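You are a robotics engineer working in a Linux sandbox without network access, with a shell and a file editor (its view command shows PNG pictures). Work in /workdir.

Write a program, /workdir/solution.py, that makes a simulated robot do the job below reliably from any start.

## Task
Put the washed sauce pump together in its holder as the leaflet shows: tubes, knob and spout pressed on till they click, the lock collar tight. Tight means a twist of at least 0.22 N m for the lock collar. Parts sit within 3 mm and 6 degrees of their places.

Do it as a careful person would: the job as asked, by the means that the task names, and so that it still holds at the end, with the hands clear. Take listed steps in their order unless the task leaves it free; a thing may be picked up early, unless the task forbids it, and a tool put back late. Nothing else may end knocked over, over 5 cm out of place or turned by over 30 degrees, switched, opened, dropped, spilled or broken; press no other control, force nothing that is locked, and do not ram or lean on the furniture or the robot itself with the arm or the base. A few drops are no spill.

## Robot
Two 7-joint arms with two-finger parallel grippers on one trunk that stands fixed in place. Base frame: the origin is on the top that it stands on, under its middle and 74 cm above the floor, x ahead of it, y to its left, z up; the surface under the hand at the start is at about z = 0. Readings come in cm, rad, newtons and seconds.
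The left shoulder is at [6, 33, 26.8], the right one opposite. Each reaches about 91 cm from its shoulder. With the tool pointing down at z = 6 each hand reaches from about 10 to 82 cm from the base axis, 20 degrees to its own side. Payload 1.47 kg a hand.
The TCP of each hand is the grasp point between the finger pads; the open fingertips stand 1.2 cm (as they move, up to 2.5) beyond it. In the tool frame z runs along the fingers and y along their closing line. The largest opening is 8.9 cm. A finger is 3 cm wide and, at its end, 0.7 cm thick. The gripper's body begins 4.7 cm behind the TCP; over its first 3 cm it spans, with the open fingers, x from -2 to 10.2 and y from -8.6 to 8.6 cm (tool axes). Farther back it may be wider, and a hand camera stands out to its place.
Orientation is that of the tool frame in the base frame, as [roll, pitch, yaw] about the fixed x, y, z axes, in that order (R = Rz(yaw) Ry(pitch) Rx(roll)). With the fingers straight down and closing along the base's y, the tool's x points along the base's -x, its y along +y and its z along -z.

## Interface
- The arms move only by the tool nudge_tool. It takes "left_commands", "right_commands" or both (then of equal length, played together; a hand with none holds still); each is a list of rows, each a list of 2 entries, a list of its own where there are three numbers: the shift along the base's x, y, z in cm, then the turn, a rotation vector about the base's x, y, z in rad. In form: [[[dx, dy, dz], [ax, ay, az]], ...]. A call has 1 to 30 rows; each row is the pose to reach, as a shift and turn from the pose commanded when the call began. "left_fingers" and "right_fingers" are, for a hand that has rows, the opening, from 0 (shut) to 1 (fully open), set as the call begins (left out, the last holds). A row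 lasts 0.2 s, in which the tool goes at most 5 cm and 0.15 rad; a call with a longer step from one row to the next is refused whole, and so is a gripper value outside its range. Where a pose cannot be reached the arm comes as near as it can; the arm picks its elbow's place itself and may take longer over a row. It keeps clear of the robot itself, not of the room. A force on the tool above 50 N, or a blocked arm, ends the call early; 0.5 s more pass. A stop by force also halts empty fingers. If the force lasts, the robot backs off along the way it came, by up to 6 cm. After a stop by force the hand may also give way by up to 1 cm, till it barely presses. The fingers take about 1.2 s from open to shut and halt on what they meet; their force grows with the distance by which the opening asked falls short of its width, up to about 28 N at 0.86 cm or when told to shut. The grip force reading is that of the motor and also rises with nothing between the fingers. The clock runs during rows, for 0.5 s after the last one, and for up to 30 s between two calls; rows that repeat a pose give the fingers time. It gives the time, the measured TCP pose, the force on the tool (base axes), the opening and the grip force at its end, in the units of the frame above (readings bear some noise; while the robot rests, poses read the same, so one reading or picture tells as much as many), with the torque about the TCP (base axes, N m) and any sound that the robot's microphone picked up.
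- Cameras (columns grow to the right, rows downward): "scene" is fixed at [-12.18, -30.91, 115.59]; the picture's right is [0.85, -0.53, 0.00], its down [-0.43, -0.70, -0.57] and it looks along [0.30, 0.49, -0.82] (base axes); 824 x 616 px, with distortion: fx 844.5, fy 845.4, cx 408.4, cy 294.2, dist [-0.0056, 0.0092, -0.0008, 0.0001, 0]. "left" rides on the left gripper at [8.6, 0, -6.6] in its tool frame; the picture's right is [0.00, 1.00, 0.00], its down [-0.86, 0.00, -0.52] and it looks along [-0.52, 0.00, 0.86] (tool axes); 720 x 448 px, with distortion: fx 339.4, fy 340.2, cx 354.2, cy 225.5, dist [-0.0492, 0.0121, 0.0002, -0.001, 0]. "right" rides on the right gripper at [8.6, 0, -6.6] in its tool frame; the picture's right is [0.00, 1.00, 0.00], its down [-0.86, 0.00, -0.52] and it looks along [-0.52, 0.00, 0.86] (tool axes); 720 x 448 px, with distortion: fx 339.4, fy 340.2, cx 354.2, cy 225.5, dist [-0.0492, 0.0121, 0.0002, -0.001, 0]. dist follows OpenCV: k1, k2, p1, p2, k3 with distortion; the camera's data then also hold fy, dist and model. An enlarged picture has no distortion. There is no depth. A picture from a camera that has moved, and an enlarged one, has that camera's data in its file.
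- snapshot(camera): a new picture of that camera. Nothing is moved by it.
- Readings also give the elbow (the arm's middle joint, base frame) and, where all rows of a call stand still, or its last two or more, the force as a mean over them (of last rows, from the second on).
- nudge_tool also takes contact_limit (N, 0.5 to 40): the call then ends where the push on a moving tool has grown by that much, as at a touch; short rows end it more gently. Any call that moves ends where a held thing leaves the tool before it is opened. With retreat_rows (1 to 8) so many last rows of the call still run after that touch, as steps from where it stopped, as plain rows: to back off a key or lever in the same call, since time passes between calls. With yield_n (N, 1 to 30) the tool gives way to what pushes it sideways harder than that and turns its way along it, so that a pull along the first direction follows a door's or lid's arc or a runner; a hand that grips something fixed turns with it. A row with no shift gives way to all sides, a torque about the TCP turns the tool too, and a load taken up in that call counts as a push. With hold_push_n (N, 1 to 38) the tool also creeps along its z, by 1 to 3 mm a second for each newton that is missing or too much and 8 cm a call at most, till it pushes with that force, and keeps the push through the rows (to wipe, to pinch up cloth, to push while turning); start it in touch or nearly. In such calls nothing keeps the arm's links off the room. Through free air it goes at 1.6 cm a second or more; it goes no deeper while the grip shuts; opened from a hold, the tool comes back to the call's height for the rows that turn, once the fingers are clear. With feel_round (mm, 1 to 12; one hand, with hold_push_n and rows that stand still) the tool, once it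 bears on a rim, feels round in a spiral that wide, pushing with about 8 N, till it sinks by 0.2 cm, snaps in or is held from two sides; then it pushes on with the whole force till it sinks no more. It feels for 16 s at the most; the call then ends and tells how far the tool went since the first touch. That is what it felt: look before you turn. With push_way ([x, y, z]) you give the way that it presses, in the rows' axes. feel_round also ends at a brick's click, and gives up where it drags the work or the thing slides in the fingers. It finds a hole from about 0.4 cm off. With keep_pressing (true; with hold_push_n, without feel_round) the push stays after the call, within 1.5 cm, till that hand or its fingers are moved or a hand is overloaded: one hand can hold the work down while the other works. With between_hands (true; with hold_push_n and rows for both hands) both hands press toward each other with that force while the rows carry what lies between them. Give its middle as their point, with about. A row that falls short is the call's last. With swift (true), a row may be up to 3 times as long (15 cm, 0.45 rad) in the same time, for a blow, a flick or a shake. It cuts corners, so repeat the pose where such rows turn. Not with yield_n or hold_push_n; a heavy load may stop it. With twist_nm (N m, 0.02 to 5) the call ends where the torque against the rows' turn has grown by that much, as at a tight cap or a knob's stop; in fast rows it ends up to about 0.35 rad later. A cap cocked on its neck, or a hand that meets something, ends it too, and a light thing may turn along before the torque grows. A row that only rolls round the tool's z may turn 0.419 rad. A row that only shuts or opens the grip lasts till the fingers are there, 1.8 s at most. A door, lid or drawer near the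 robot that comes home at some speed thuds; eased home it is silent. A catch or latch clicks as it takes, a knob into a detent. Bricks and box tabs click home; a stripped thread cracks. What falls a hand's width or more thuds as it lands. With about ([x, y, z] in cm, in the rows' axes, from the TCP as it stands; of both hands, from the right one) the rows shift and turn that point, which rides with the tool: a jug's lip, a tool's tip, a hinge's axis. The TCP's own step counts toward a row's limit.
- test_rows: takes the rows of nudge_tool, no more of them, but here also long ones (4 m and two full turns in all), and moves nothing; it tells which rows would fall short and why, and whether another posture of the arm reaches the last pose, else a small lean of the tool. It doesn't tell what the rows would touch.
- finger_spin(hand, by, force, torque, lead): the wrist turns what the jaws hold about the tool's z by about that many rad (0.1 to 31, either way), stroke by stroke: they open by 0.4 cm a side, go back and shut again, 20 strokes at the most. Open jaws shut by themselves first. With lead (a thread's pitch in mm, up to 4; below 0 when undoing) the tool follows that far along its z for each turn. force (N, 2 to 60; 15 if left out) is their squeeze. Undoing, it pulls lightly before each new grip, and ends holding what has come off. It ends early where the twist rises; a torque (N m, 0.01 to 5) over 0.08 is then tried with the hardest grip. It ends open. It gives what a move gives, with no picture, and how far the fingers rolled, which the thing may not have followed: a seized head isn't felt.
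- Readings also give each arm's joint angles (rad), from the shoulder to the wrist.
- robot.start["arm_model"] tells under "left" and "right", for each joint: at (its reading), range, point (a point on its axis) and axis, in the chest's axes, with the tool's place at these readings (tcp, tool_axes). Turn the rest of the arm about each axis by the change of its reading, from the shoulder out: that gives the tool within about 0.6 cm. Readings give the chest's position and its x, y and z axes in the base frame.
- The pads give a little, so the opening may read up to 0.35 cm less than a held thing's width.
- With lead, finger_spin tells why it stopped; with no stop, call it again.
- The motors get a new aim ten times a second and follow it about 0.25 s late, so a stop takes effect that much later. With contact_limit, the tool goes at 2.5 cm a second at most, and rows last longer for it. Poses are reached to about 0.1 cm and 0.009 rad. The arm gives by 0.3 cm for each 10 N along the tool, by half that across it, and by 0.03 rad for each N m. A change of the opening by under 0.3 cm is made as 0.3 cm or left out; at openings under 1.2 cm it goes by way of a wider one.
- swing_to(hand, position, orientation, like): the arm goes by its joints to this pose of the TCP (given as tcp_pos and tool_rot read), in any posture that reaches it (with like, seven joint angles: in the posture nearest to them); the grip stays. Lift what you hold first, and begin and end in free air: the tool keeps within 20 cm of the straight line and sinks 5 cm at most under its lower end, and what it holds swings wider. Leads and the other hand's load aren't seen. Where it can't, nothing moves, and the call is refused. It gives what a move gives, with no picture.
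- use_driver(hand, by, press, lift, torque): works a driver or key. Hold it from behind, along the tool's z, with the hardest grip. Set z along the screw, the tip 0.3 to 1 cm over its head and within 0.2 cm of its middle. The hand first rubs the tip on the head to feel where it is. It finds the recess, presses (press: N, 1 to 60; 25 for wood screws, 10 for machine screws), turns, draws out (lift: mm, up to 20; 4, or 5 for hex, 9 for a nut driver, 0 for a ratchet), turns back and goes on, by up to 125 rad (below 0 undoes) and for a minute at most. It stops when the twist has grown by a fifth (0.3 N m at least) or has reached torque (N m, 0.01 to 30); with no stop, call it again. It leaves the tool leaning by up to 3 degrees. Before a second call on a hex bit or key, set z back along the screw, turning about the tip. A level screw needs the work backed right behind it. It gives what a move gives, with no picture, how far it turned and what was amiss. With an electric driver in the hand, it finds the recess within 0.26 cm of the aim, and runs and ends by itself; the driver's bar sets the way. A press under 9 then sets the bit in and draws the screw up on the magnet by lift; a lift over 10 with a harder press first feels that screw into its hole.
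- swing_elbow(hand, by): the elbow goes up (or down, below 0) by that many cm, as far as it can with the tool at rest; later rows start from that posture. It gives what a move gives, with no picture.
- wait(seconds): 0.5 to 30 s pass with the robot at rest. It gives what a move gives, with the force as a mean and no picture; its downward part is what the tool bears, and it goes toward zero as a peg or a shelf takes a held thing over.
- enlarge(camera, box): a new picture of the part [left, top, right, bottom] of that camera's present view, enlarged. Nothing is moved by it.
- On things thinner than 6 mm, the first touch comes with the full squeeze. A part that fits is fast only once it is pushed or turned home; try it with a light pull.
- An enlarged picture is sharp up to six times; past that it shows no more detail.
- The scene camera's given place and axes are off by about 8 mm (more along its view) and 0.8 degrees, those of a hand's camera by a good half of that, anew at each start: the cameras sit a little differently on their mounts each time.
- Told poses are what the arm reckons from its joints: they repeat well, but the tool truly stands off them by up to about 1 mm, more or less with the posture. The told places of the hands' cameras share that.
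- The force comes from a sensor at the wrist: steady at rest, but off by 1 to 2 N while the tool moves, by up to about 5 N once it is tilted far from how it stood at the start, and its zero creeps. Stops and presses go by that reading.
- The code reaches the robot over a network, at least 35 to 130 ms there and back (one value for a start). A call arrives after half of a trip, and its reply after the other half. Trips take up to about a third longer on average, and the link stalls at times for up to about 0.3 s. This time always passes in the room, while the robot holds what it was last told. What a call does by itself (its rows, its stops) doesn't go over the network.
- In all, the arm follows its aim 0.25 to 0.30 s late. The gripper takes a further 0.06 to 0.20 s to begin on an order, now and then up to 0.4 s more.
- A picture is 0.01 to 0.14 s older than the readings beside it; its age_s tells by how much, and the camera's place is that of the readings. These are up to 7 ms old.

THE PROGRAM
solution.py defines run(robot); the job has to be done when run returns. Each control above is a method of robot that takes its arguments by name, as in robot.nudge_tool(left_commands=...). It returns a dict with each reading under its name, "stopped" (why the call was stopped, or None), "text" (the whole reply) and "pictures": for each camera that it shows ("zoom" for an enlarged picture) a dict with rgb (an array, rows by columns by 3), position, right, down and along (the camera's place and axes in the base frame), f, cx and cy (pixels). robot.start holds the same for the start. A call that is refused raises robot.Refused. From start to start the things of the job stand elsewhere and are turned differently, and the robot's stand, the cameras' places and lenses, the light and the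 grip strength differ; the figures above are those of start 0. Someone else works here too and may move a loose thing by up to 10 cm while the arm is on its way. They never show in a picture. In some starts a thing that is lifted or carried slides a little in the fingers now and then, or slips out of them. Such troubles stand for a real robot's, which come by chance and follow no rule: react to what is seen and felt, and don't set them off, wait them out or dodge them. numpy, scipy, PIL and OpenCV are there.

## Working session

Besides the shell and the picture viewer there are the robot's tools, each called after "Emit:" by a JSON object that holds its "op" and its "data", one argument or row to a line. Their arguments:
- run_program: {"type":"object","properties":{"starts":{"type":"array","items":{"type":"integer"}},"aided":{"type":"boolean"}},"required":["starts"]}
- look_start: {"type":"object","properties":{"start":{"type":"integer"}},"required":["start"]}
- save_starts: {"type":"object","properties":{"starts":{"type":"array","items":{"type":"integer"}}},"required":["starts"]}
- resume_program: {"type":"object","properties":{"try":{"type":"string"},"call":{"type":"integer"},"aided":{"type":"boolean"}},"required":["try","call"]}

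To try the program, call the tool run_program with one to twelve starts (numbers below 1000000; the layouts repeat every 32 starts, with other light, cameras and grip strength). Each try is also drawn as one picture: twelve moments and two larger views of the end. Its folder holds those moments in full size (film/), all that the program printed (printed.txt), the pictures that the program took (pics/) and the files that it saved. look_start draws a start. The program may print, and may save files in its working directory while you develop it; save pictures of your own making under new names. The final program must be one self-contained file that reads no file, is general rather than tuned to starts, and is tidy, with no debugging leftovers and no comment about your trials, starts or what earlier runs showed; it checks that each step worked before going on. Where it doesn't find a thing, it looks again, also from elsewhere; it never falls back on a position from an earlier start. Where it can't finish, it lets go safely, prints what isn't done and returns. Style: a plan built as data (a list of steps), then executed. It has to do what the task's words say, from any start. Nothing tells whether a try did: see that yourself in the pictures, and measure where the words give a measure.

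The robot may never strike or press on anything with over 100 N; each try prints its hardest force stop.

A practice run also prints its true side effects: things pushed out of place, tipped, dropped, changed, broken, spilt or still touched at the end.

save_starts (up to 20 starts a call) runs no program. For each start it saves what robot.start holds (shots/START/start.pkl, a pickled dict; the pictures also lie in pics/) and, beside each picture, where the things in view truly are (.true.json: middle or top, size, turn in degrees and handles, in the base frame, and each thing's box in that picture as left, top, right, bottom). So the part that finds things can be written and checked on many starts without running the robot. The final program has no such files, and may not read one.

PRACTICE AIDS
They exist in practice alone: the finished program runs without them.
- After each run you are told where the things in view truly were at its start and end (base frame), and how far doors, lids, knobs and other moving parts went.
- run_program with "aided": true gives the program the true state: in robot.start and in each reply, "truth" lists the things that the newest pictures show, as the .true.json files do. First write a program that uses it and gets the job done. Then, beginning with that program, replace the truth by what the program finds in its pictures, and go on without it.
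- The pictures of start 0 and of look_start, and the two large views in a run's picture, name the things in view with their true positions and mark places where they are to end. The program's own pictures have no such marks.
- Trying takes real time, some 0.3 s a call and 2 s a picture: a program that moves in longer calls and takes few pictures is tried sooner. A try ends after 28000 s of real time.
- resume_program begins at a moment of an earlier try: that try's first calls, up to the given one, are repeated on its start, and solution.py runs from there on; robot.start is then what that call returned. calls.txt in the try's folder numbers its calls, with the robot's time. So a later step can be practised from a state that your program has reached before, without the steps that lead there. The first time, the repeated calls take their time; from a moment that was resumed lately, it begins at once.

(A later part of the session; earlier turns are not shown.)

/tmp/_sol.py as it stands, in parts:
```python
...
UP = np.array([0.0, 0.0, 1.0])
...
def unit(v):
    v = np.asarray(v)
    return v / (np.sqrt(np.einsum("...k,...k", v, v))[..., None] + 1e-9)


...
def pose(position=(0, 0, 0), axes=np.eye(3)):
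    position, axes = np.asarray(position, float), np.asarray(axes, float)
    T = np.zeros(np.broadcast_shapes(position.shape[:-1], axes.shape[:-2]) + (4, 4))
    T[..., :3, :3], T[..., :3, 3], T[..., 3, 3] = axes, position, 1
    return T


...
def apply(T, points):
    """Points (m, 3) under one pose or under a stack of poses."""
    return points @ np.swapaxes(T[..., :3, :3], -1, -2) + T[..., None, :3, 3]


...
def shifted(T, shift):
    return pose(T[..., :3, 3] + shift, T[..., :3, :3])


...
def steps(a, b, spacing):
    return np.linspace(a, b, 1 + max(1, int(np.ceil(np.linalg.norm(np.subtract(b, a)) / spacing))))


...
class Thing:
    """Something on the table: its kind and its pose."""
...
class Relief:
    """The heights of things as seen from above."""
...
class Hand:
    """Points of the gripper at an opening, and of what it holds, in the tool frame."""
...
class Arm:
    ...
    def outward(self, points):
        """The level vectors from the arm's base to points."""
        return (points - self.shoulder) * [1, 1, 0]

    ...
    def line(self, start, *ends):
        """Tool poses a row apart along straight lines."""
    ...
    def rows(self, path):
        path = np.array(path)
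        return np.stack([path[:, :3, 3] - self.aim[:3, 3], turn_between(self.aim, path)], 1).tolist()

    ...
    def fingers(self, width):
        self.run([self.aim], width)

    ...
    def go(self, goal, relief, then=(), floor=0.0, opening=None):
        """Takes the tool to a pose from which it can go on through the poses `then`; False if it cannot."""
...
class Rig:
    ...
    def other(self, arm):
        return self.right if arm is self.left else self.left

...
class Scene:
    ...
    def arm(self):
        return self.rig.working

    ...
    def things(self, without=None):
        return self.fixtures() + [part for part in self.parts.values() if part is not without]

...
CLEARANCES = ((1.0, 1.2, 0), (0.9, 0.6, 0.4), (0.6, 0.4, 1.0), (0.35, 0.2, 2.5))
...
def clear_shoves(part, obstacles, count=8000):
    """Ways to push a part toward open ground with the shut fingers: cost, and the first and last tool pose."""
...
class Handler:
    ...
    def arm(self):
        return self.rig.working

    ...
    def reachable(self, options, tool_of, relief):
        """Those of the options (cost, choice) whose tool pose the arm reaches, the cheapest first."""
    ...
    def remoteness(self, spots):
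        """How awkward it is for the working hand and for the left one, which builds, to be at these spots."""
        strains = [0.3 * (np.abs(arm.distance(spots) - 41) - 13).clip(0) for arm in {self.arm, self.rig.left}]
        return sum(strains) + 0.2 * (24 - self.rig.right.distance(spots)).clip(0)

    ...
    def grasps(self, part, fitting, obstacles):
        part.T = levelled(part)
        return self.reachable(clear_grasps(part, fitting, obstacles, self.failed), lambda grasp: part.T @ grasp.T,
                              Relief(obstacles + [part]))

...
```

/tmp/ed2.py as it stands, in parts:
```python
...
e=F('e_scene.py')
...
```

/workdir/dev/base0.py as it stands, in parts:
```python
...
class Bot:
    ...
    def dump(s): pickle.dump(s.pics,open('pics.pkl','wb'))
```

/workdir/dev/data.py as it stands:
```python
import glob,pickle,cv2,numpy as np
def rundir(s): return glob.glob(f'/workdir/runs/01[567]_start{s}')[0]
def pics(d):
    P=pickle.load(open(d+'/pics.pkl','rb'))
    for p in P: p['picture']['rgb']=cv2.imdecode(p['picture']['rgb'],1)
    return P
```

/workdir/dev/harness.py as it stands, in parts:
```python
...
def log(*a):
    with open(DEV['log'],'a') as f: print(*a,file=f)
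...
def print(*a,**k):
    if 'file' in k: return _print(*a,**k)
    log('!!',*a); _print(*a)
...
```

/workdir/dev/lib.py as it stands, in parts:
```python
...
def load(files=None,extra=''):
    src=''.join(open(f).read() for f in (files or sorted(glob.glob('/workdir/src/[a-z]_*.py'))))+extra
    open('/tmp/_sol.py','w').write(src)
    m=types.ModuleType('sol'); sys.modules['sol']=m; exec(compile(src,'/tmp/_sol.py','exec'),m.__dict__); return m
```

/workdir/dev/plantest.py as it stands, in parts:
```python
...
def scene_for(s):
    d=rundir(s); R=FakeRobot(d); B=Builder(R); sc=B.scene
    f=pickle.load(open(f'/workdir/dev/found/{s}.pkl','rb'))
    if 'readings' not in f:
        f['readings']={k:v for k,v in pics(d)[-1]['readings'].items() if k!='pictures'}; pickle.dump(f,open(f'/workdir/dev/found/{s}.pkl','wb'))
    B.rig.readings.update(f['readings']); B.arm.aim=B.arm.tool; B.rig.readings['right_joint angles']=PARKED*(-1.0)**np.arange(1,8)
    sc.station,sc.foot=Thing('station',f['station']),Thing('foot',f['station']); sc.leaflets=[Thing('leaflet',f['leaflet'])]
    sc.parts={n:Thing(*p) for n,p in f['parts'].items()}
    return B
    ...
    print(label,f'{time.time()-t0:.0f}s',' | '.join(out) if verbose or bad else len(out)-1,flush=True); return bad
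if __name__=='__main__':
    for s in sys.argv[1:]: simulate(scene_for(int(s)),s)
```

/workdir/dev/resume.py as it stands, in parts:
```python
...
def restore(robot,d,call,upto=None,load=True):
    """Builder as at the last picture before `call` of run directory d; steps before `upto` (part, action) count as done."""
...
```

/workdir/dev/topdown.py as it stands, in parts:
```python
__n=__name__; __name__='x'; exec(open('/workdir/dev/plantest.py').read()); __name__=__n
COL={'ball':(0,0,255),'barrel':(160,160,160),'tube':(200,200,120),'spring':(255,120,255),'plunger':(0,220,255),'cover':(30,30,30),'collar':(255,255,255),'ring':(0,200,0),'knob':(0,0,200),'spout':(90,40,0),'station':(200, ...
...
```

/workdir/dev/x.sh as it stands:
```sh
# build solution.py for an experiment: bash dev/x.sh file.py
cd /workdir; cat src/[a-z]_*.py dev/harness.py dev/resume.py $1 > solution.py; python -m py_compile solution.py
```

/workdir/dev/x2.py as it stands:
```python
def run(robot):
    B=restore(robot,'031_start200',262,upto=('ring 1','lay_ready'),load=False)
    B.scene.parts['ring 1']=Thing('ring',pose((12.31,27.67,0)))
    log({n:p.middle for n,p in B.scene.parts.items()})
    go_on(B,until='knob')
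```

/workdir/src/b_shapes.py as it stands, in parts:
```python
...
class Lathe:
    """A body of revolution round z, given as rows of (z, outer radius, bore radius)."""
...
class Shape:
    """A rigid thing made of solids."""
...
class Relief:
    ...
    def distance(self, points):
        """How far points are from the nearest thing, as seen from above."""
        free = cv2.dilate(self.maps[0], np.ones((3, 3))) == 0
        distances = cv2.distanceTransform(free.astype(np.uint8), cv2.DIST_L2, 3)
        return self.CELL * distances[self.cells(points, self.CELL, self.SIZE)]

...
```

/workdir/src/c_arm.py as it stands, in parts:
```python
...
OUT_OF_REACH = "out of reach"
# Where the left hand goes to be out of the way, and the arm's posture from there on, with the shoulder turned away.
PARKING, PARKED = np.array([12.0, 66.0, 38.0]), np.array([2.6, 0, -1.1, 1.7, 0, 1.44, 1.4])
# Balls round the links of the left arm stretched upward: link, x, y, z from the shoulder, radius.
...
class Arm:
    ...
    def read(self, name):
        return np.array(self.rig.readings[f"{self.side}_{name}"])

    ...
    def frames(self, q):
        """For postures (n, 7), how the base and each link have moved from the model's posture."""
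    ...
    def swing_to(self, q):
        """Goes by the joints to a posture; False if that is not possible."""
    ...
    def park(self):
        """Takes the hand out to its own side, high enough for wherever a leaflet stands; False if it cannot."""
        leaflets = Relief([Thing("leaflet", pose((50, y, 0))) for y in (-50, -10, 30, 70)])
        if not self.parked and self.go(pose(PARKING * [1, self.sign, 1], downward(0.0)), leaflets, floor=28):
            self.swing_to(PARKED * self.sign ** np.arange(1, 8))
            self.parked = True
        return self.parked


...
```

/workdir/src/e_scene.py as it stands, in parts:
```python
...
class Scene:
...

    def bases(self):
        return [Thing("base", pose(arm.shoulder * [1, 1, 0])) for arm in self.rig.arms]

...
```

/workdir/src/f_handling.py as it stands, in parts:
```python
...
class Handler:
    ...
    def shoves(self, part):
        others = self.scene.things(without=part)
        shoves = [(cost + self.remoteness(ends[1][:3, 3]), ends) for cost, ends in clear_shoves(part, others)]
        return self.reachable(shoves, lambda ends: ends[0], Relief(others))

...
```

```bash
cd /workdir; python - <<'E'
import sys; sys.path.insert(0,'dev')
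from edit import F
import re
s=open('src/c_arm.py').read()
s=s.replace("""# Where the left hand goes to be out of the way, and the arm's posture from there on, with the shoulder turned away.
PARKING, PARKED = np.array([12.0, 66.0, 38.0]), np.array([2.6, 0, -1.1, 1.7, 0, 1.44, 1.4])""","""# Where the left hand goes to be out of the way (the right one opposite), and either arm's posture from there on.
PARKING, PARKED = np.array([12.0, 66.0, 38.0]), np.array([-2.6, 0, 1.1, 1.7, 0, 1.44, -1.4])""")
s=s.replace("self.swing_to(PARKED * self.sign ** np.arange(1, 8))","self.swing_to(PARKED)")
open('src/c_arm.py','w').write(s)
s=open('dev/plantest.py').read().replace("PARKED*(-1.0)**np.arange(1,8)","PARKED")
open('dev/plantest.py','w').write(s)
E
bash dev/build.sh; head -20 dev/vis.py; cat > /tmp/t.py <<'E'
exec(open('/workdir/dev/plantest.py').read().replace("__name__=='__main__'","False"))
B=scene_for(136); r=B.rig.right; l=B.rig.left
for a in (l,r): print(a.frames(PARKED[None])[0,7]@a.tcp, a.lowest,a.highest)
E
python /tmp/t.py
```

```text
import sys,time,copy,json; sys.path.insert(0,'/workdir/dev')
from data import *; from montage import montage; import lib
S=lib.load(); globals().update({k:v for k,v in vars(S).items() if not k.startswith('__')})
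np.set_printoptions(precision=2,suppress=True,linewidth=170)
NAMES={'valve ball':'ball','return spring':'spring','plunger':'plunger','pump cover':'cover','portion ring':'ring','outlet tube':'tube','lock collar':'collar','red knob':'knob','swivel spout':'spout','pump barrel':'barrel','valve foot':'foot','sauce pump leaflet':'leaflet'}
def readpic(f):
    p=json.load(open(f[:-4]+'.json')); p=dict(p.get('camera',p)) if isinstance(p.get('camera'),dict) else p; p['rgb']=cv2.imread(f)[...,::-1].copy(); return p
class FakeRobot:
    def __init__(s,d):
        s.start=pickle.load(open(d+'/start.pkl','rb'))
        if 'pictures' not in s.start: s.start['pictures']={n:readpic(f'{d}/pics/000_{n}.png') for n in('scene','left','right')}
    def snapshot(s,camera): return dict(pictures={camera:s.start['pictures'][camera]})
def overlay(v,things,others=(),scale=1,box=None):
    im=cv2.resize(v.image[...,::-1].copy(),None,fx=scale,fy=scale,interpolation=cv2.INTER_CUBIC)
    for t in things:
        pl=apply(t.T,v.outline(t,[o for o in (*things,*others) if o is not t])[0]); u,w,_=v.pixels(local(v.camera,pl))
        for a,b in zip(u,w): cv2.circle(im,(int(((a+.5)*scale-.5)*16),int(((b+.5)*scale-.5)*16)),14,(255,0,255),-1,cv2.LINE_AA,4)
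    return im if box is None else im[box[1]*scale:box[3]*scale,box[0]*scale:box[2]*scale]
def truths(P):
    out=[]
[[ 1.    0.1   0.    9.37]
 [ 0.1  -1.    0.   80.72]
 [ 0.   -0.   -1.   34.72]
 [ 0.    0.    0.    1.  ]] [-3.05 -2.02 -3.05 -0.05 -3.05 -1.66 -3.05] [3.05 2.06 3.05 3.16 3.05 3.11 3.05]
[[  1.    -0.1    0.     9.37]
 [ -0.1   -1.    -0.   -80.74]
 [  0.     0.    -1.    34.72]
 [  0.     0.     0.     1.  ]] [-3.05 -2.02 -3.05 -0.05 -3.05 -1.66 -3.05] [3.05 2.06 3.05 3.16 3.05 3.11 3.05]
```

```bash
cd /workdir; bash dev/x.sh dev/x2.py
```

```text
(no output)
```

Emit:
{"op": "resume_program", "data": {
  "try": "031_start200",
  "call": 262,
  "aided": true
}}

```text
start 200: the program ran to its end; ended at 1132 s after 542 calls; force stops 0; side effects: none; picture: runs/035_start200/film.png
truly, at the start (base frame, cm): valve ball middle [22.7, 24.6, 0.7], turned -62.0 degrees; valve ball middle [17.4, 42.8, 0.7], turned 144.0 degrees; return spring middle [51.8, 61.9, 2.3], turned -7.0 degrees; plunger middle [30.7, 47.7, 5.8], turned 117.0 degrees; pump cover middle [36.6, 19.1, 1.4], turned -9.0 degrees; portion ring middle [38.3, 20.7, 0.6], turned -166.0 degrees; portion ring middle [20.0, 31.2, 0.6], turned 18.0 degrees; pump barrel middle [39.0, 55.9, 2.9], turned -78.0 degrees; outlet tube middle [44.5, 47.5, 6.8], turned -90.0 degrees; lock collar middle [18.6, 18.3, 0.9], turned 155.0 degrees; red knob middle [23.6, 2.6, 1.5], turned 108.0 degrees; swivel spout middle [32.0, 2.2, 1.6], turned 3.0 degrees; valve foot middle [30.0, 31.5, 2.3], turned -90.0 degrees; sauce pump leaflet middle [58.8, 30.0, 13.3], turned -92.0 degrees; brass rinse nozzle middle [40.0, -11.5, 1.8], turned -90.0 degrees; grey wash jet middle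 [35.0, -11.5, 1.8], turned -90.0 degrees
truly, at the end (base frame, cm): valve ball middle [30.1, 28.4, 3.3], turned -133.0 degrees; valve ball middle [30.1, 33.5, 3.3], turned -56.0 degrees; return spring middle [51.8, 61.9, 2.3], turned -7.0 degrees; plunger middle [30.7, 47.7, 5.8], turned 117.0 degrees; pump cover middle [34.9, 12.4, 0.4], turned 155.0 degrees; portion ring middle [38.3, 20.8, 0.6], turned -166.0 degrees; portion ring middle [12.3, 27.3, 0.6], turned 144.0 degrees; pump barrel middle [13.9, 59.7, 5.0], turned 145.0 degrees; outlet tube middle [44.5, 47.5, 6.8], turned -90.0 degrees; lock collar middle [16.5, 10.5, 0.9], turned 157.0 degrees; red knob middle [23.6, 2.6, 1.5], turned 108.0 degrees; swivel spout middle [32.0, 2.2, 1.6], turned 3.0 degrees; blue drive jet middle [25.0, -11.5, 1.8], turned -90.0 degrees; brass rinse nozzle middle [30.0, -11.5, 1.8], turned -90.0 degrees; brass rinse nozzle middle [25.0, -16.5, 1.8], turned -90.0 degrees; valve foot middle [30.0, 31.5, 2.3], turned -90.0 degrees
lay ready (ring 1): no grasp was found for the ring
lay ready (ring 1): no grasp was found for the ring
lay ready (ring 1): no grasp was found for the ring
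lay ready (ring 1): no grasp was found for the ring
lay ready (ring 1): no grasp was found for the ring
lay ready (ring 1): no grasp was found for the ring
lay ready (ring 1): no grasp was found for the ring
lay ready (ring 1): no grasp was found for the ring
left ['ring 1', 'ring 2', 'knob', 'spout', 'barrel', 'tube', 'spring', 'plunger', 'cover', 'collar', 'ring 1', 'ring 2', 'knob', 'spout', 'spout']
```

```bash
cd /workdir; cut -c1-220 runs/035_start200/log.txt | head -120
```

```text
{'tube': array([44.63, 47.59,  6.8 ]), 'knob': array([23.67,  2.79,  1.45]), 'spout': array([32.1 ,  2.44,  1.55]), 'plunger': array([30.85, 47.8 ,  5.8 ]), 'ring 2': array([38.37, 20.86,  0.87]), 'spring': array([51.9 ,
== lay_ready ring 1 call 1 cpu 1
  APPROACH ring False None
3 t377 nul 15  p 11.95 65.97 38.01 r -3.141 0.0 0.004 F -0.1 0.0 0.0 M -0.02 0.0 0.0 w 8.88  
4 t380 swl 0  p 9.32 80.79 34.72 r 3.141 0.0 0.1 F -0.4 0.4 -0.1 M -0.07 -0.05 -0.01 w 8.88  
6 t382 nur 5  p 8.92 -74.88 30.07 r 3.138 0.0 -0.098 F 0.4 -0.1 -0.3 M 0.02 0.04 0.01 w 8.88  
7 t384 swr 0  p 8.93 -74.93 29.98 r 3.139 -0.004 -0.1 F 0.3 0.0 0.1 M 0.01 0.03 0.02 w 8.88  
9 t385 nur 3  p 8.94 -74.92 30.02 r 3.139 -0.004 -0.1 F 0.2 -0.1 0.1 M 0.03 0.02 0.02 w 8.88  
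10 t389 swr 0  p 22.68 5.51 30.02 r 3.14 -0.001 3.142 F -0.1 -0.2 -0.3 M 0.03 -0.03 0.01 w 8.88  
12 t391 nur 8  p 30.66 23.94 31.0 r 3.141 -0.003 3.14 F 0.2 -0.5 -0.2 M 0.09 0.01 0.01 w 8.88  
14 snapshot camera=right
16 t394 nur 5  p 23.26 26.55 30.99 r 3.14 -0.001 3.14 F 0.4 -0.3 -0.1 M 0.05 0.05 0.01 w 8.88  
18 snapshot camera=right
20 t398 nur 7  p 24.73 11.56 30.98 r 3.138 -0.001 3.14 F 0.1 0.0 0.3 M 0.0 0.0 0.01 w 8.88  
22 snapshot camera=right
24 t402 nur 9  p 46.12 3.61 30.99 r 3.14 -0.003 3.14 F 0.4 -0.2 -0.2 M 0.04 0.05 0.01 w 8.88  
26 snapshot camera=right
27 test right right hand would fall short: row 14, 15, 16, 17, 18, 19, 20 (row 14: joint 7 at its end (1 is at the shoulder); short by 0.3 cm and 1.466 rad; another posture of the arm reaches the last pose)
29 t406 nur 6  p 36.97 -4.69 29.98 r 3.14 -0.001 3.14 F -0.2 -0.6 -0.3 M 0.09 -0.04 0.02 w 8.88  
30 t412 swr 0  p 24.66 4.57 30.02 r -3.14 0.0 -1.576 F 0.3 -0.3 -0.4 M 0.06 0.02 0.01 w 8.88  
32 t414 nur 8  p 33.09 21.61 30.91 r 3.141 -0.003 -1.574 F -0.1 -0.5 -0.6 M 0.09 -0.05 0.01 w 8.88  
34 snapshot camera=right
36 t420 nur 15  p 43.54 11.61 31.02 r -3.137 -0.002 -0.002 F 0.1 0.1 -0.2 M -0.01 0.0 0.01 w 8.88  
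38 snapshot camera=right
40 t424 nur 9  p 23.12 11.62 30.92 r -3.139 -0.002 -0.004 F 0.0 -0.3 -0.2 M 0.05 0.0 0.01 w 8.88  
42 snapshot camera=right
44 t427 nur 7  p 37.08 20.62 30.91 r -3.141 0.004 -0.002 F 0.3 -0.5 -0.4 M 0.07 0.02 0.02 w 8.88  
46 snapshot camera=right
48 t431 nur 8  p 18.45 27.73 30.96 r -3.14 0.0 -0.002 F -0.1 -0.1 -0.2 M 0.03 -0.03 0.02 w 8.88  
50 snapshot camera=right
52 t434 nur 6  p 31.32 23.59 30.97 r -3.14 0.002 -0.003 F 0.1 -0.3 -0.1 M 0.05 -0.01 0.02 w 8.88  
54 snapshot camera=right
56 t439 nur 15  p 25.47 25.88 31.02 r -3.141 0.0 1.571 F -0.1 -0.3 -0.4 M 0.06 -0.04 0.01 w 8.88  
58 snapshot camera=right
  MOUNT right True 11 [29.94 31.57  0.  ] [ 0.58 -0.44 -0.54]
59 t444 nur 1 fingers=0.52 p 25.48 25.88 31.02 r -3.141 0.0 1.569 F -0.2 -0.3 -0.4 M 0.07 -0.04 0.02 w 4.61  
61 t446 nur 8  p 19.24 6.8 29.96 r -3.141 -0.002 1.569 F 0.4 -0.3 -0.3 M 0.05 0.04 0.01 w 4.61  
62 t448 swr 0  p 13.0 8.39 30.02 r 3.136 0.0 2.358 F 0.3 0.0 -0.2 M 0.01 0.03 0.02 w 4.61  
63 test right right hand would fall short: row 15, 16 (row 15: the arm would meet the robot's body; short by 1.1 cm and 0.0 rad; no clear posture reaches the last pose from here; it does with the tool turned by [-0
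64 test right right hand would fall short: row 15, 16, 17 (row 15: the arm would meet the robot's body; short by 0.8 cm and 0.0 rad; no clear posture reaches the last pose from here)
66 t450 nur 3  p 12.99 8.38 30.02 r 3.138 0.0 2.356 F 0.3 0.0 -0.1 M 0.01 0.02 0.02 w 4.61  
67 t451 swr 0  p 13.58 8.27 30.03 r 3.136 0.0 2.878 F 0.1 -0.2 -0.3 M 0.04 0.0 0.02 w 4.61  
68 test right right hand would fall short: row 14, 15, 16 (row 14: the arm would meet the robot's body; short by 0.7 cm and 0.0 rad; no clear posture reaches the last pose from here)
  APPROACH ring False None
69 t456 nur 1 fingers=0.0 p 13.57 8.29 30.03 r 3.136 0.0 2.881 F 0.1 -0.5 -0.3 M 0.08 0.01 0.02 w 0.0  
70 test right right hand would fall short: row 14, 15, 16, 17, 18, 19 (row 14: the arm would meet the other arm; short by 1.1 cm and 4.294 rad; another posture of the arm reaches the last pose)
72 t457 nur 3  p 13.57 8.29 30.03 r 3.136 0.0 2.881 F 0.1 -0.4 -0.3 M 0.07 0.0 0.02 w 0.0  
73 t462 swr 0  p 11.75 8.6 29.98 r 3.142 -0.003 -0.731 F 0.2 -0.1 -0.1 M 0.03 0.02 0.02 w 0.0  
74 test right right hand would fall short: row 10, 11, 12, 13, 14, 15, 16, 17, 18 (row 10: the arm would meet the robot's body; short by 1.8 cm and 0.052 rad; another posture of the arm reaches the last pose)
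75 test right right hand would fall short: row 14, 15, 16, 17, 18, 19 (row 14: joint 7 at its end (1 is at the shoulder); short by 0.3 cm and 1.257 rad; another posture of the arm reaches the last pose)
77 t464 nur 3  p 11.75 8.6 29.98 r 3.142 -0.003 -0.729 F 0.3 -0.1 -0.1 M 0.02 0.02 0.02 w 0.0  
78 t469 swr 0  p 13.0 8.41 29.96 r 3.14 -0.003 2.855 F 0.4 -0.1 -0.1 M 0.03 0.05 0.02 w 0.0  
79 test right right hand would fall short: row 16, 17, 18 (row 16: the arm would meet the robot's body; short by 2.0 cm and 0.0 rad; another posture of the arm reaches the last pose)
80 test right right hand would fall short: row 14, 17, 18, 19, 20 (row 14: the arm would meet the other arm; short by 1.0 cm and 4.346 rad; another posture of the arm reaches the last pose)
82 t471 nur 3  p 13.01 8.4 29.96 r 3.14 -0.003 2.853 F 0.4 0.0 -0.2 M 0.0 0.05 0.01 w 0.0  
83 t476 swr 0  p 12.27 8.52 29.95 r -3.14 0.0 -0.862 F 0.4 0.0 -0.2 M 0.01 0.05 0.02 w 0.0  
84 test right right hand would fall short: row 12, 13, 14, 15, 16, 17, 18 (row 12: the arm would meet the robot's body; short by 0.8 cm and 0.0 rad; another posture of the arm reaches the last pose)
86 t481 nur 20  p 16.4 29.35 7.4 r -2.552 -0.279 0.976 F 0.2 -0.1 -0.5 M 0.02 0.03 0.03 w 0.0  
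87 t484 nur 10 limit=4 p 16.4 29.41 3.48 r -2.553 -0.281 0.976 F 0.5 -0.2 -0.3 M 0.03 0.06 0.05 w 0.0  
88 t489 nur 26 limit=7 p 11.83 24.84 3.49 r -2.552 -0.279 0.976 F 0.9 -0.1 0.9 M 0.0 0.14 0.09 w 0.0 row 24 (right hand): touch 
89 t490 nur 1  p 12.24 25.21 3.41 r -2.553 -0.281 0.976 F 0.6 0.2 -0.2 M -0.03 0.07 0.08 w 0.0  
90 t491 nur 2  p 12.21 25.17 4.02 r -2.554 -0.279 0.976 F 0.7 -0.4 -0.5 M 0.08 0.1 0.04 w 0.0  {'right hand out of reach, approached as far as the arm can': "row 1 (row 1: the arm would meet the robot's body; short by 1.
91 t492 nur 2  p 13.15 23.99 8.06 r -2.555 -0.279 0.975 F 0.5 -0.2 -0.4 M 0.02 0.07 0.05 w 0.0  
93 t495 nur 10  p 11.18 8.69 30.09 r -3.141 -0.002 1.059 F -0.1 -0.1 -0.7 M 0.03 -0.01 0.02 w 0.0  
94 t499 swr 0  p 11.93 -65.96 30.06 r -3.142 -0.003 0.0 F 0.4 0.0 -0.3 M 0.01 0.04 0.02 w 0.0  
96 t501 nur 5  p 12.04 -65.94 38.07 r 3.14 -0.002 0.0 F 0.6 0.0 -0.5 M 0.01 0.06 0.01 w 0.0  
97 t503 swr 0  p 9.37 -80.79 34.65 r 3.141 -0.005 -0.101 F 0.7 0.0 -0.4 M 0.01 0.09 0.02 w 0.0  
99 t504 nul 5  p 8.89 74.94 29.97 r 3.141 0.0 0.1 F -0.6 0.0 -0.3 M -0.03 -0.07 -0.03 w 8.88  
100 t506 swl 0  p 8.92 74.9 29.99 r -3.141 -0.004 0.098 F -0.3 0.1 0.0 M -0.03 -0.03 -0.01 w 8.88  
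102 t513 nul 26  p 46.08 59.66 31.02 r -3.14 0.002 3.141 F -0.5 0.1 -0.2 M -0.04 -0.05 -0.03 w 8.88  
104 snapshot camera=left
106 t517 nul 9  p 26.49 53.49 31.03 r -3.14 0.002 3.14 F -0.4 0.0 -0.1 M -0.02 -0.04 -0.01 w 8.88  
108 snapshot camera=left
109 test left left hand would fall short: row 13, 14, 15, 16, 17, 18, 19 (row 13: the arm would meet the robot's body; short by 0.2 cm and 1.222 rad; another posture of the arm reaches the last pose)
111 t520 nul 3  p 26.57 53.47 30.01 r -3.138 0.002 3.14 F -0.4 0.0 -0.1 M -0.03 -0.04 0.0 w 8.88  
112 t526 swl 0  p 34.91 30.92 30.01 r -3.141 0.003 -2.77 F -0.5 0.2 -0.3 M -0.06 -0.06 -0.03 w 8.88  
114 t527 nul 3  p 34.89 30.94 30.98 r -3.141 0.003 -2.768 F -0.4 0.0 -0.3 M -0.03 -0.04 -0.01 w 8.88  
116 snapshot camera=left
118 t532 nul 9  p 25.04 11.25 30.98 r -3.138 0.0 -3.141 F -0.5 0.0 -0.2 M -0.03 -0.08 -0.03 w 8.88  
120 snapshot camera=left
122 t535 nul 9  p 46.11 3.68 31.0 r -3.142 0.002 -3.142 F -0.6 -0.2 0.1 M -0.01 -0.07 -0.04 w 8.88  
124 snapshot camera=left
126 t541 nul 15  p 33.07 21.64 30.93 r -3.138 -0.002 -1.567 F -0.6 -0.1 -0.3 M -0.01 -0.08 -0.02 w 8.88  
128 snapshot camera=left
130 t543 nul 3  p 33.07 21.64 30.01 r -3.14 -0.002 -1.569 F -0.4 0.1 -0.3 M -0.04 -0.05 -0.02 w 8.88  
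131 t546 swl 0  p 42.43 12.25 29.99 r 3.14 0.002 0.0 F -0.5 0.2 -0.3 M -0.05 -0.06 -0.01 w 8.88  
133 t548 nul 3  p 43.54 11.65 30.97 r 3.139 0.002 -0.002 F -0.7 0.2 -0.3 M -0.06 -0.11 -0.01 w 8.88  
135 snapshot camera=left
137 t552 nul 9  p 24.07 10.42 31.01 r 3.139 0.0 -0.002 F -0.3 -0.1 -0.3 M -0.01 -0.05 -0.01 w 8.88  
139 snapshot camera=left
141 t557 nul 12  p 43.43 31.67 31.0 r 3.139 0.002 -0.002 F -0.6 0.0 -0.3 M -0.05 -0.08 -0.02 w 8.88  
143 snapshot camera=left
145 t559 nul 3  p 43.48 31.66 30.0 r 3.139 0.002 -0.002 F -0.4 0.0 -0.3 M -0.03 -0.04 -0.01 w 8.88  
146 t562 swl 0  p 25.65 54.33 29.99 r -3.142 -0.002 -0.002 F -0.5 -0.1 -0.5 M 0.0 -0.06 -0.02 w 8.88  
148 t564 nul 3  p 25.66 54.36 31.03 r -3.142 -0.003 -0.002 F -0.6 0.1 -0.4 M -0.05 -0.07 -0.01 w 8.88  
150 snapshot camera=left
152 t568 nul 8  p 43.52 51.7 31.08 r -3.142 -0.003 0.0 F -0.4 0.1 -0.4 M -0.03 -0.06 -0.01 w 8.88  
154 snapshot camera=left
156 t574 nul 15  p 33.07 49.68 31.02 r 3.142 -0.003 1.565 F -0.5 0.0 -0.3 M -0.05 -0.08 -0.02 w 8.88  
158 snapshot camera=left
  shown tube 0.60 sight 5.31 views 12
  shown tube 0.60 sight 5.31 views 12
  shown knob 0.72 sight 2.92 views 12
  shown spout 0.60 sight 3.22 views 12
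  shown spout 0.61 sight 3.23 views 12
  shown plunger 0.55 sight 6.96 views 12
  shown ring 0.47 sight 6.57 views 12
  shown ring 0.69 sight 6.65 views 12
  shown spring 0.61 sight 3.41 views 12
  shown spring 0.61 sight 3.41 views 12
  shown cover 0.69 sight 5.51 views 12
  shown barrel 0.59 sight 2.42 views 12
  shown barrel 0.61 sight 2.42 views 12
  shown collar 0.49 sight 3.21 views 12
  shown collar 0.64 sight 3.23 views 12
  SEARCH ring 0.63 [ 9.05 25.21  0.6 ] lean 0.0 err [0.05 0.21 0.  ] tilt 0
159 t581 nul 1 fingers=0.52 p 33.09 49.68 31.02 r -3.141 -0.003 1.572 F -0.6 0.1 -0.1 M -0.05 -0.08 -0.02 w 4.61  
160 test left left hand would fall short: row 16, 17, 18, 19, 20, 21, 22, 23, 24, 25, 26, 27 (row 16: the arm would meet the robot's body; short by 0.3 cm and 1.065 rad; no clear posture reaches the last pose from 
162 t582 nul 3  p 33.1 49.69 30.0 r -3.141 -0.003 1.572 F -0.5 -0.1 -0.3 M -0.01 -0.07 -0.02 w 4.61  
163 t587 swl 0  p 23.29 9.75 29.96 r 3.138 0.001 2.876 F -0.2 0.0 -0.3 M -0.03 -0.03 -0.02 w 4.61  
```

View /workdir/runs/035_start200/film.png

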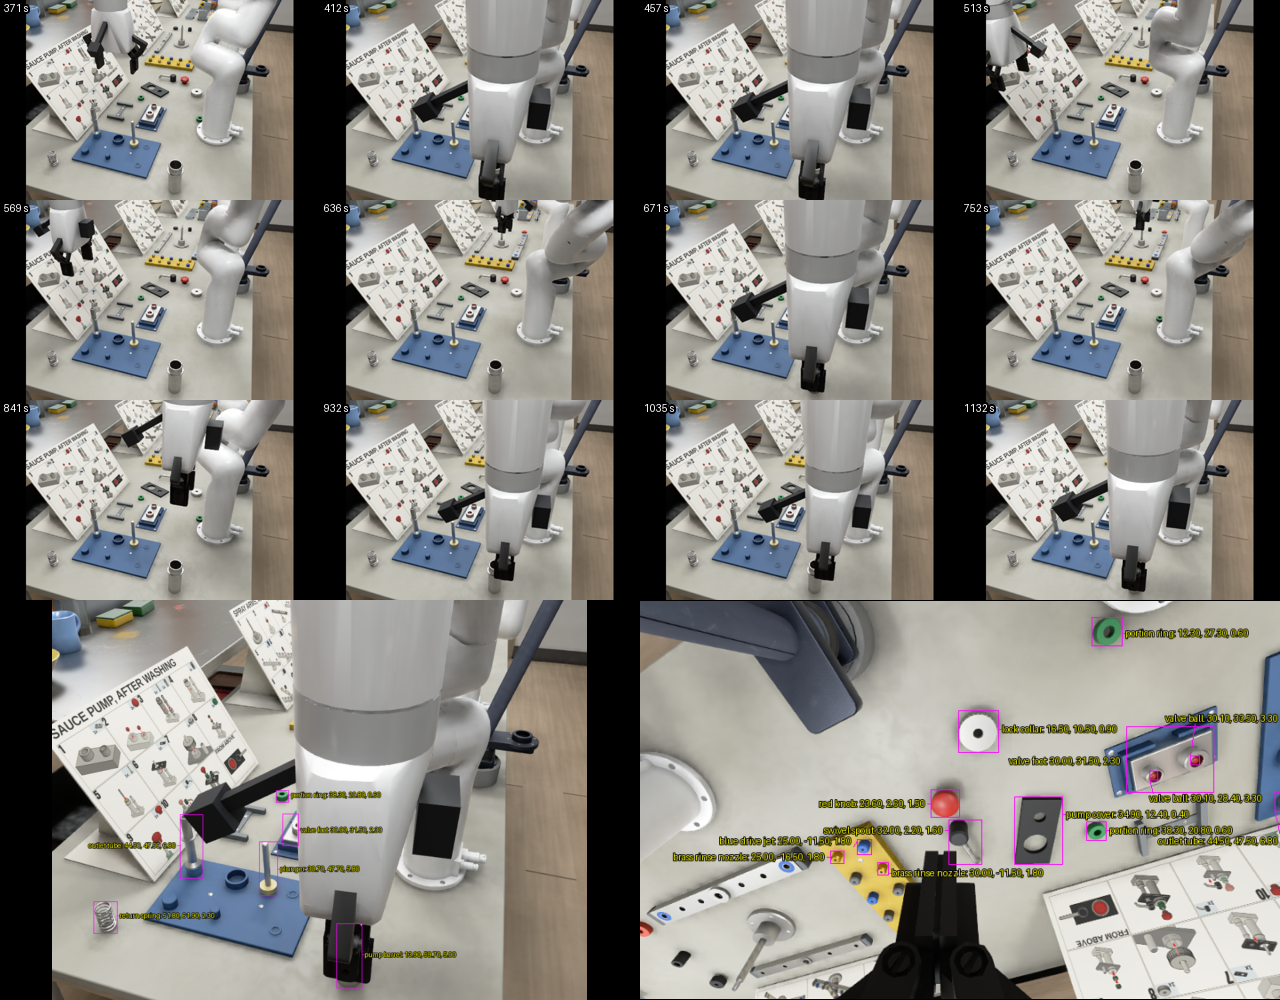

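```bash
cd /workdir; grep -n '"base"\|"mast"' src/b_shapes.py; sed -n '/^class Relief/,/^class \|^def /p' src/b_shapes.py; grep -n "nur\|SEARCH ring\|APPROACH\|!!" runs/035_start200/log.txt | sed -n '30,200p' | grep "limit\|SEARCH\|APPROACH\|!!" | cut -c1-200
```

```text
203:    "base": Shape(Lathe([(0, 6.3, 0), (1.2, 6.3, 0), (1.2, 4.7, 0), (14, 4.7, 0)])),
206:    "mast": Shape(Lathe([(0, 5, 0), (9, 5, 0)]), Block((-10, -2.7, 9), (8.2, 2.7, 11.5))),
class Relief:
    """The heights of things as seen from above."""
    CELL, LOW, SIZE = 0.1, np.array([-16.0, -64.0]), (1024, 1536)

    def __init__(self, things):
        points = np.concatenate([thing.points(0.14) for thing in things] + [np.zeros((1, 3))])
        self.maps = {0: np.zeros(self.SIZE, np.float32)}
        np.maximum.at(self.maps[0], self.cells(points, self.CELL, self.SIZE), points[:, 2].astype(np.float32))

    def cells(self, points, cell, size):
        return tuple(((points[..., k] - self.LOW[k]) / cell).astype(int).clip(0, size[k] - 1) for k in (0, 1))

    def top(self, points, radius):
        """The greatest height within about that radius of the points."""
        pool = 2 ** max(0, int(np.log2(radius / self.CELL / 2.5)))
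        if radius not in self.maps:
            coarse = cv2.dilate(self.maps[0], np.ones((pool, pool)), anchor=(0, 0))[::pool, ::pool]
            width = 1 + 2 * round(radius / self.CELL / pool)
            self.maps[radius] = cv2.dilate(coarse, cv2.getStructuringElement(cv2.MORPH_ELLIPSE, (width, width)))
        return self.maps[radius][self.cells(points, self.CELL * pool, self.maps[radius].shape)]

    def distance(self, points):
        """How far points are from the nearest thing, as seen from above."""
        free = cv2.dilate(self.maps[0], np.ones((3, 3))) == 0
        distances = cv2.distanceTransform(free.astype(np.uint8), cv2.DIST_L2, 3)
        return self.CELL * distances[self.cells(points, self.CELL, self.SIZE)]

    def gap(self, points, radius):
        """The least height of each set of points (..., m, 3) over what lies within the radius."""
        return (points[..., 2] - self.top(points, radius)).min(-1)
116:  SEARCH ring 0.63 [ 9.05 25.21  0.6 ] lean 0.0 err [0.05 0.21 0.  ] tilt 0
122:  APPROACH ring False None
136:  APPROACH ring False None
137:!! lay ready (ring 1): no grasp was found for the ring
148:  APPROACH ring False None
162:  APPROACH ring False None
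169:222 t681 nur 10 limit=4 p 5.97 22.71 3.17 r -3.131 -0.926 1.944 F 0.5 0.0 -0.7 M 0.05 0.09 0.07 w 0.0  
170:223 t687 nur 26 limit=7 p 13.25 24.64 3.24 r -3.129 -0.926 1.944 F 0.3 -0.1 -0.5 M 0.04 0.06 0.03 w 0.0  
225:  SEARCH ring 0.65 [12.37 27.5   0.6 ] lean 0.0 err [0.07 0.2  0.  ] tilt 0
231:  APPROACH ring False None
244:  APPROACH ring False None
250:!! lay ready (ring 1): no grasp was found for the ring
261:  APPROACH ring False None
274:  APPROACH ring False None
278:!! lay ready (ring 1): no grasp was found for the ring
289:  APPROACH ring False None
302:  APPROACH ring False None
312:!! lay ready (ring 1): no grasp was found for the ring
323:  APPROACH ring False None
336:  APPROACH ring False None
337:!! lay ready (ring 1): no grasp was found for the ring
348:  APPROACH ring False None
360:  APPROACH ring False None
370:!! lay ready (ring 1): no grasp was found for the ring
381:  APPROACH ring False None
394:  APPROACH ring False None
404:!! lay ready (ring 1): no grasp was found for the ring
415:  APPROACH ring False None
428:  APPROACH ring False None
438:!! lay ready (ring 1): no grasp was found for the ring
439:!! left ['ring 1', 'ring 2', 'knob', 'spout', 'barrel', 'tube', 'spring', 'plunger', 'cover', 'collar', 'ring 1', 'ring 2', 'knob', 'spout', 'spout']
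```

```bash
cd /workdir; grep -n "" runs/035_start200/calls.txt | sed -n '1,3p;316,330p' | cut -c1-160; cat > dev/x3.py <<'E'
def run(robot):
    B=restore(robot,'031_start200',262,upto=('ring 1','lay_ready'),load=False)
    sc,H,rig=B.scene,B.handler,B.rig
    rig.working=rig.right; arm=rig.right; arm.aim=arm.tool
    part=sc.parts['ring 1']=Thing('ring',pose((12.31,27.5,0)))
    out=[]; tried=[]
    opts=list(H.grasps(part,False,sc.things(without=part)))
    log('options',len(opts),'width',arm.width, arm.tool[:3,3])
    for cost,g in opts:
        tool=part.T@g.T
        if any(np.linalg.norm((tool-o)*[2,2,2,1])<0.8 for o in tried): continue
        tried.append(tool)
        r=robot.test_rows(right_commands=arm.rows([shifted(tool,8*UP),tool]))
        out.append((cost,tool,g.opening,r['text']))
        if len(out)>400: break
    pickle.dump(out,open('probe.pkl','wb'))
E
bash dev/x.sh dev/x3.py
```

```text
1:1 0.2 s snapshot
2:2 0.3 s snapshot
3:3 0.5 s snapshot
316:316 435.5 s snapshot
317:317 435.8 s test_rows
318:318 439.4 s nudge_tool
319:319 440.6 s wait
320:320 440.7 s snapshot
321:321 443.6 s nudge_tool
322:322 443.8 s test_rows
323:323 446.0 s nudge_tool
324:324 447.7 s swing_to
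325:325 447.9 s test_rows
326:326 448.2 s test_rows
327:327 448.3 s test_rows
328:328 449.6 s nudge_tool
329:329 451.0 s swing_to
330:330 451.2 s test_rows
```

Emit:
{"op": "resume_program", "data": {
  "try": "035_start200",
  "call": 324,
  "aided": true
}}

```text
start 200: the program ran to its end; ended at 450 s after 5 calls; force stops 0; side effects: none; picture: runs/036_start200/film.png
truly, at the start (base frame, cm): valve ball middle [22.7, 24.6, 0.7], turned -62.0 degrees; valve ball middle [17.4, 42.8, 0.7], turned 144.0 degrees; return spring middle [51.8, 61.9, 2.3], turned -7.0 degrees; plunger middle [30.7, 47.7, 5.8], turned 117.0 degrees; pump cover middle [36.6, 19.1, 1.4], turned -9.0 degrees; portion ring middle [38.3, 20.7, 0.6], turned -166.0 degrees; portion ring middle [20.0, 31.2, 0.6], turned 18.0 degrees; pump barrel middle [39.0, 55.9, 2.9], turned -78.0 degrees; outlet tube middle [44.5, 47.5, 6.8], turned -90.0 degrees; lock collar middle [18.6, 18.3, 0.9], turned 155.0 degrees; red knob middle [23.6, 2.6, 1.5], turned 108.0 degrees; swivel spout middle [32.0, 2.2, 1.6], turned 3.0 degrees; valve foot middle [30.0, 31.5, 2.3], turned -90.0 degrees; sauce pump leaflet middle [58.8, 30.0, 13.3], turned -92.0 degrees; brass rinse nozzle middle [40.0, -11.5, 1.8], turned -90.0 degrees; grey wash jet middle [35.0, -11.5, 1.8], turned -90.0 degrees
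truly, at the end (base frame, cm): valve ball middle [30.1, 28.4, 3.3], turned -133.0 degrees; valve ball middle [30.1, 33.5, 3.3], turned -56.0 degrees; return spring middle [51.8, 61.9, 2.3], turned -7.0 degrees; plunger middle [30.7, 47.7, 5.8], turned 117.0 degrees; pump cover middle [34.9, 12.4, 0.4], turned 155.0 degrees; portion ring middle [38.3, 20.8, 0.6], turned -166.0 degrees; portion ring middle [12.2, 27.5, 0.6], turned 129.0 degrees; pump barrel middle [13.9, 59.7, 5.0], turned 145.0 degrees; outlet tube middle [44.5, 47.5, 6.8], turned -90.0 degrees; lock collar middle [16.5, 10.5, 0.9], turned 157.0 degrees; red knob middle [23.6, 2.6, 1.5], turned 108.0 degrees; swivel spout middle [32.0, 2.2, 1.6], turned 3.0 degrees; blue drive jet middle [25.0, -11.5, 1.8], turned -90.0 degrees; brass rinse nozzle middle [30.0, -11.5, 1.8], turned -90.0 degrees; brass rinse nozzle middle [25.0, -16.5, 1.8], turned -90.0 degrees; valve foot middle [30.0, 31.5, 2.3], turned -90.0 degrees
```

```bash
cd /workdir; cat runs/036_start200/log.txt; cat > /tmp/p.py <<'E'
exec(open('/workdir/dev/vis.py').read())
for c,t,o,txt in pickle.load(open('/workdir/runs/036_start200/probe.pkl','rb')):
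    print(round(c,1),t[:3,3],t[:3,2],t[:3,0],o,txt[:400])
E
python /tmp/p.py
```

```text
options 4 width 4.61 [12.99  8.39 30.03]
5.8 [13.22 26.59  2.93] [-0.61  0.61 -0.5 ] [-0.35  0.35  0.87] 4.6 right hand would fall short: row 2 (row 2: the arm would meet the robot's body; short by 7.4 cm and 0.0 rad; no clear posture reaches the last pose from here; it does with the tool turned by [-0.07, -0.192, -0.157] rad about the base axes)
5.9 [13.43 26.85  2.93] [-0.75  0.43 -0.5 ] [-0.43  0.25  0.87] 4.6 right hand would fall short: row 1, 2 (row 1: the arm would meet the robot's body; short by 1.0 cm and 0.035 rad; no clear posture reaches the last pose from here)
6.0 [12.96 26.38  2.93] [-0.43  0.75 -0.5 ] [-0.25  0.43  0.87] 4.6 right hand would fall short: row 2 (row 2: the arm would meet the robot's body; short by 7.6 cm and 0.0 rad; no clear posture reaches the last pose from here)
6.0 [13.56 27.17  2.93] [-0.84  0.22 -0.5 ] [-0.48  0.13  0.87] 4.6 right hand would fall short: row 1, 2 (row 1: the arm would meet the robot's body; short by 2.4 cm and 0.105 rad; no clear posture reaches the last pose from here)
```

```bash
cd /workdir; sed -n 196,212p src/b_shapes.py; python - <<'E'
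s=open('src/b_shapes.py').read()
s=s.replace('''    "base": Shape(Lathe([(0, 6.3, 0), (1.2, 6.3, 0), (1.2, 4.7, 0), (14, 4.7, 0)])),
''','''    "base": Shape(Lathe([(0, 6.3, 0), (1.2, 6.3, 0), (1.2, 4.7, 0), (14, 4.7, 0)])),
    "berth": Shape(Lathe([(0, 7, 0), (14, 7, 0)])),     # the room round an arm's base that the hands keep out of
''')
open('src/b_shapes.py','w').write(s)
s=open('src/e_scene.py').read()
s=s.replace('''    def bases(self):
        return [Thing("base", pose(''','''    def bases(self, kind="base"):
        return [Thing(kind, pose(''')
open('src/e_scene.py','w').write(s)
s=open('src/f_handling.py').read()
s=s.replace('''        others = self.scene.things(without=part)
        shoves = [''','''        others = self.scene.things(without=part) + self.scene.bases("berth")
        shoves = [''')
open('src/f_handling.py','w').write(s)
E
bash dev/build.sh; cat > /tmp/t.py <<'E'
exec(open('/workdir/dev/plantest.py').read().replace("__name__=='__main__'","False"))
B=scene_for(136); r=B.rig.right; l=B.rig.left; sc=B.scene; H=B.handler
B.rig.readings['left_joint angles']=PARKED; B.rig.working=r
sc.parts={}
for kind,T in (('ring',pose((12.3,27.5,0))),('ring',pose((13.7,33,0))),('ball',pose((12.5,30,0))),('ball',pose((11,39,0)))):
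    part=sc.parts['x']=Thing(kind,T)
    t0=time.time(); o=list(H.shoves(part)); print(kind,T[:2,3],len(o),time.time()-t0)
    for c,(a,b) in o[:8]:
        way=unit((b-a)[:3,3]); print(round(c,1),a[:3,3],a[:3,2],way,l.distance(part.middle+6*way).round(1), l.distance(apply(a,Hand(0).fingers)).min().round(1),l.distance(apply(a,Hand(0).body)).min().round(1))
E
python /tmp/t.py
```

```text
                     post(6.5, 24, [(0.8, 0.65, 0), (2.3, 0.65, 0)]),
                     post(14.5, 16, [(0.8, 1.1, 0), (2.3, 1.1, 0)]), post(14.5, 24, [(0.8, 1.1, 0), (2.3, 1.1, 0)]),
                     Block((9.6, 4, 0), (16.4, 5, 1.3)), Block((9.6, -5, 0), (16.4, -4, 1.3)),
                     Block((12.1, -4, 0), (13.9, 4, 0.25))),
    "plates": Shape(Block((-4.04, -7.05, 0), (4.04, 7.05, 0.2), "blue"),
                    Block((-7.5, 12.5, 0), (17.5, 27.5, 0.66), "blue")),
    "neighbour": Shape(Block((-9, -52, 0), (19, -40, 3.2))),
    "base": Shape(Lathe([(0, 6.3, 0), (1.2, 6.3, 0), (1.2, 4.7, 0), (14, 4.7, 0)])),
    "leaflet": Shape(Block((0, -21, 0), (0.1, 21, 28.2), frame=LEAFLET_FACE),
                     Block((0, -21, 0), (0.1, 21, 28.2), frame=pose((19.3, 0, 0), LEAFLET_FACE[:3, :3].T))),
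    "mast": Shape(Lathe([(0, 5, 0), (9, 5, 0)]), Block((-10, -2.7, 9), (8.2, 2.7, 11.5))),
}


@dataclass(eq=False)
class Thing:
    """Something on the table: its kind and its pose."""
ring [12.3 27.5] 0 0.36568188667297363
ring [13.7 33. ] 0 0.18180179595947266
ball [12.5 30. ] 0 0.18790340423583984
ball [11. 39.] 0 0.1542963981628418
```

```bash
cd /workdir; cat > /tmp/t.py <<'E'
exec(open('/workdir/dev/plantest.py').read().replace("__name__=='__main__'","False"))
B=scene_for(136); r=B.rig.right; l=B.rig.left; sc=B.scene; H=B.handler
print(sc.foot.T[:3,3])
sc.parts={}
for arm in (r,l):
  B.rig.working=arm; B.rig.readings[B.rig.other(arm).side+'_joint angles']=PARKED
  for kind,T in (('ring',pose((12.3,27.5,0))),('ring',pose((13.7,33,0))),('ball',pose((12.5,30,0))),('ball',pose((11,39,0)))):
    part=sc.parts['x']=Thing(kind,T)
    for count in (8000,40000):
        others=sc.things(without=part)+sc.bases('berth')
        t0=time.time(); c=clear_shoves(part,others,count); o=list(H.reachable([(cost + H.remoteness(ends[1][:3, 3]), ends) for cost, ends in c],lambda e:e[0],Relief(others))); print(arm.side,kind,T[:2,3],len(c),len(o),time.time()-t0)
    for c,(a,b) in o[:4]:
        way=unit((b-a)[:3,3]); print('  ',round(c,1),a[:3,3],a[:3,2],way,l.distance(part.middle+6*way).round(1), l.distance(apply(a,Hand(0).fingers)).min().round(1),l.distance(apply(a,Hand(0).body)).min().round(1))
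E
python /tmp/t.py
```

```text
[30.09 31.45  0.  ]
right ring [12.3 27.5] 0 0 0.41858458518981934
right ring [12.3 27.5] 0 0 1.1269102096557617
right ring [13.7 33. ] 0 0 0.1772928237915039
right ring [13.7 33. ] 0 0 0.7268996238708496
right ball [12.5 30. ] 0 0 0.29599857330322266
right ball [12.5 30. ] 0 0 1.031728982925415
right ball [11. 39.] 0 0 0.17215204238891602
right ball [11. 39.] 0 0 0.515434980392456
left ring [12.3 27.5] 1 1 0.2755882740020752
left ring [12.3 27.5] 4 2 1.0901210308074951
   9.9 [11.45 23.64  3.4 ] [-0.56  0.66 -0.5 ] [0.71 0.71 0.  ] 10.6 7.9 10.8
   11.0 [16.99 29.65  3.54] [-0.8   0.12 -0.59] [-0.71 -0.71  0.  ] 9.9 8.5 9.9
left ring [13.7 33. ] 0 0 0.20647764205932617
left ring [13.7 33. ] 0 0 0.6721696853637695
left ball [12.5 30. ] 0 0 0.3561558723449707
left ball [12.5 30. ] 0 0 1.0857744216918945
left ball [11. 39.] 0 0 0.20338892936706543
left ball [11. 39.] 0 0 0.7017853260040283
```

```bash
cd /workdir; cat > dev/x3.py <<'E'
def run(robot):
    global CLEARANCES
    B=restore(robot,'031_start200',262,upto=('ring 1','lay_ready'),load=False)
    sc,H,rig=B.scene,B.handler,B.rig
    rig.working=rig.right; arm=rig.right; arm.aim=arm.tool; arm.mount_error[:3,3]=(0.58,-0.44,-0.54)
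    part=sc.parts['ring 1']=Thing('ring',pose((12.25,27.5,0)))
    opts=list(H.grasps(part,False,sc.things(without=part)))
    tool=part.T@opts[0][1].T
    out=rig.left.outward(tool[:3,3]); out=unit(out)
    log(arm.go(shifted(tool,5*UP+3*out),Relief(sc.things())))
    for w in (4.6,6.5,8.9,0):
        arm.fingers(w)
        for d in (0,0.3,0.6,1.0,1.5):
            t=shifted(tool,d*out)
            r=robot.test_rows(right_commands=arm.rows(arm.line(arm.aim,shifted(t,5*UP))+list(pose(steps(t[:3,3]+5*UP,t[:3,3],0.25)[1:],t[:3,:3]))))
            log(w,d,r['text'][:200])
E
bash dev/x.sh dev/x3.py
```

```text
(no output)
```

Emit:
{"op": "resume_program", "data": {
  "try": "035_start200",
  "call": 324,
  "aided": true
}}

```text
start 200: the program ran to its end; ended at 460 s after 27 calls; force stops 0; side effects: none; picture: runs/037_start200/film.png
truly, at the start (base frame, cm): valve ball middle [22.7, 24.6, 0.7], turned -62.0 degrees; valve ball middle [17.4, 42.8, 0.7], turned 144.0 degrees; return spring middle [51.8, 61.9, 2.3], turned -7.0 degrees; plunger middle [30.7, 47.7, 5.8], turned 117.0 degrees; pump cover middle [36.6, 19.1, 1.4], turned -9.0 degrees; portion ring middle [38.3, 20.7, 0.6], turned -166.0 degrees; portion ring middle [20.0, 31.2, 0.6], turned 18.0 degrees; pump barrel middle [39.0, 55.9, 2.9], turned -78.0 degrees; outlet tube middle [44.5, 47.5, 6.8], turned -90.0 degrees; lock collar middle [18.6, 18.3, 0.9], turned 155.0 degrees; red knob middle [23.6, 2.6, 1.5], turned 108.0 degrees; swivel spout middle [32.0, 2.2, 1.6], turned 3.0 degrees; valve foot middle [30.0, 31.5, 2.3], turned -90.0 degrees; sauce pump leaflet middle [58.8, 30.0, 13.3], turned -92.0 degrees; brass rinse nozzle middle [40.0, -11.5, 1.8],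 turned -90.0 degrees; grey wash jet middle [35.0, -11.5, 1.8], turned -90.0 degrees
truly, at the end (base frame, cm): return spring middle [51.8, 61.9, 2.3], turned -7.0 degrees; plunger middle [30.7, 47.7, 5.8], turned 117.0 degrees; portion ring middle [38.3, 20.8, 0.6], turned -166.0 degrees; portion ring middle [12.2, 27.5, 0.6], turned 129.0 degrees; pump barrel middle [13.9, 59.7, 5.0], turned 145.0 degrees; outlet tube middle [44.5, 47.5, 6.8], turned -90.0 degrees; valve foot middle [30.0, 31.5, 2.3], turned -90.0 degrees; sauce pump leaflet middle [58.8, 30.0, 13.3], turned -92.0 degrees
```

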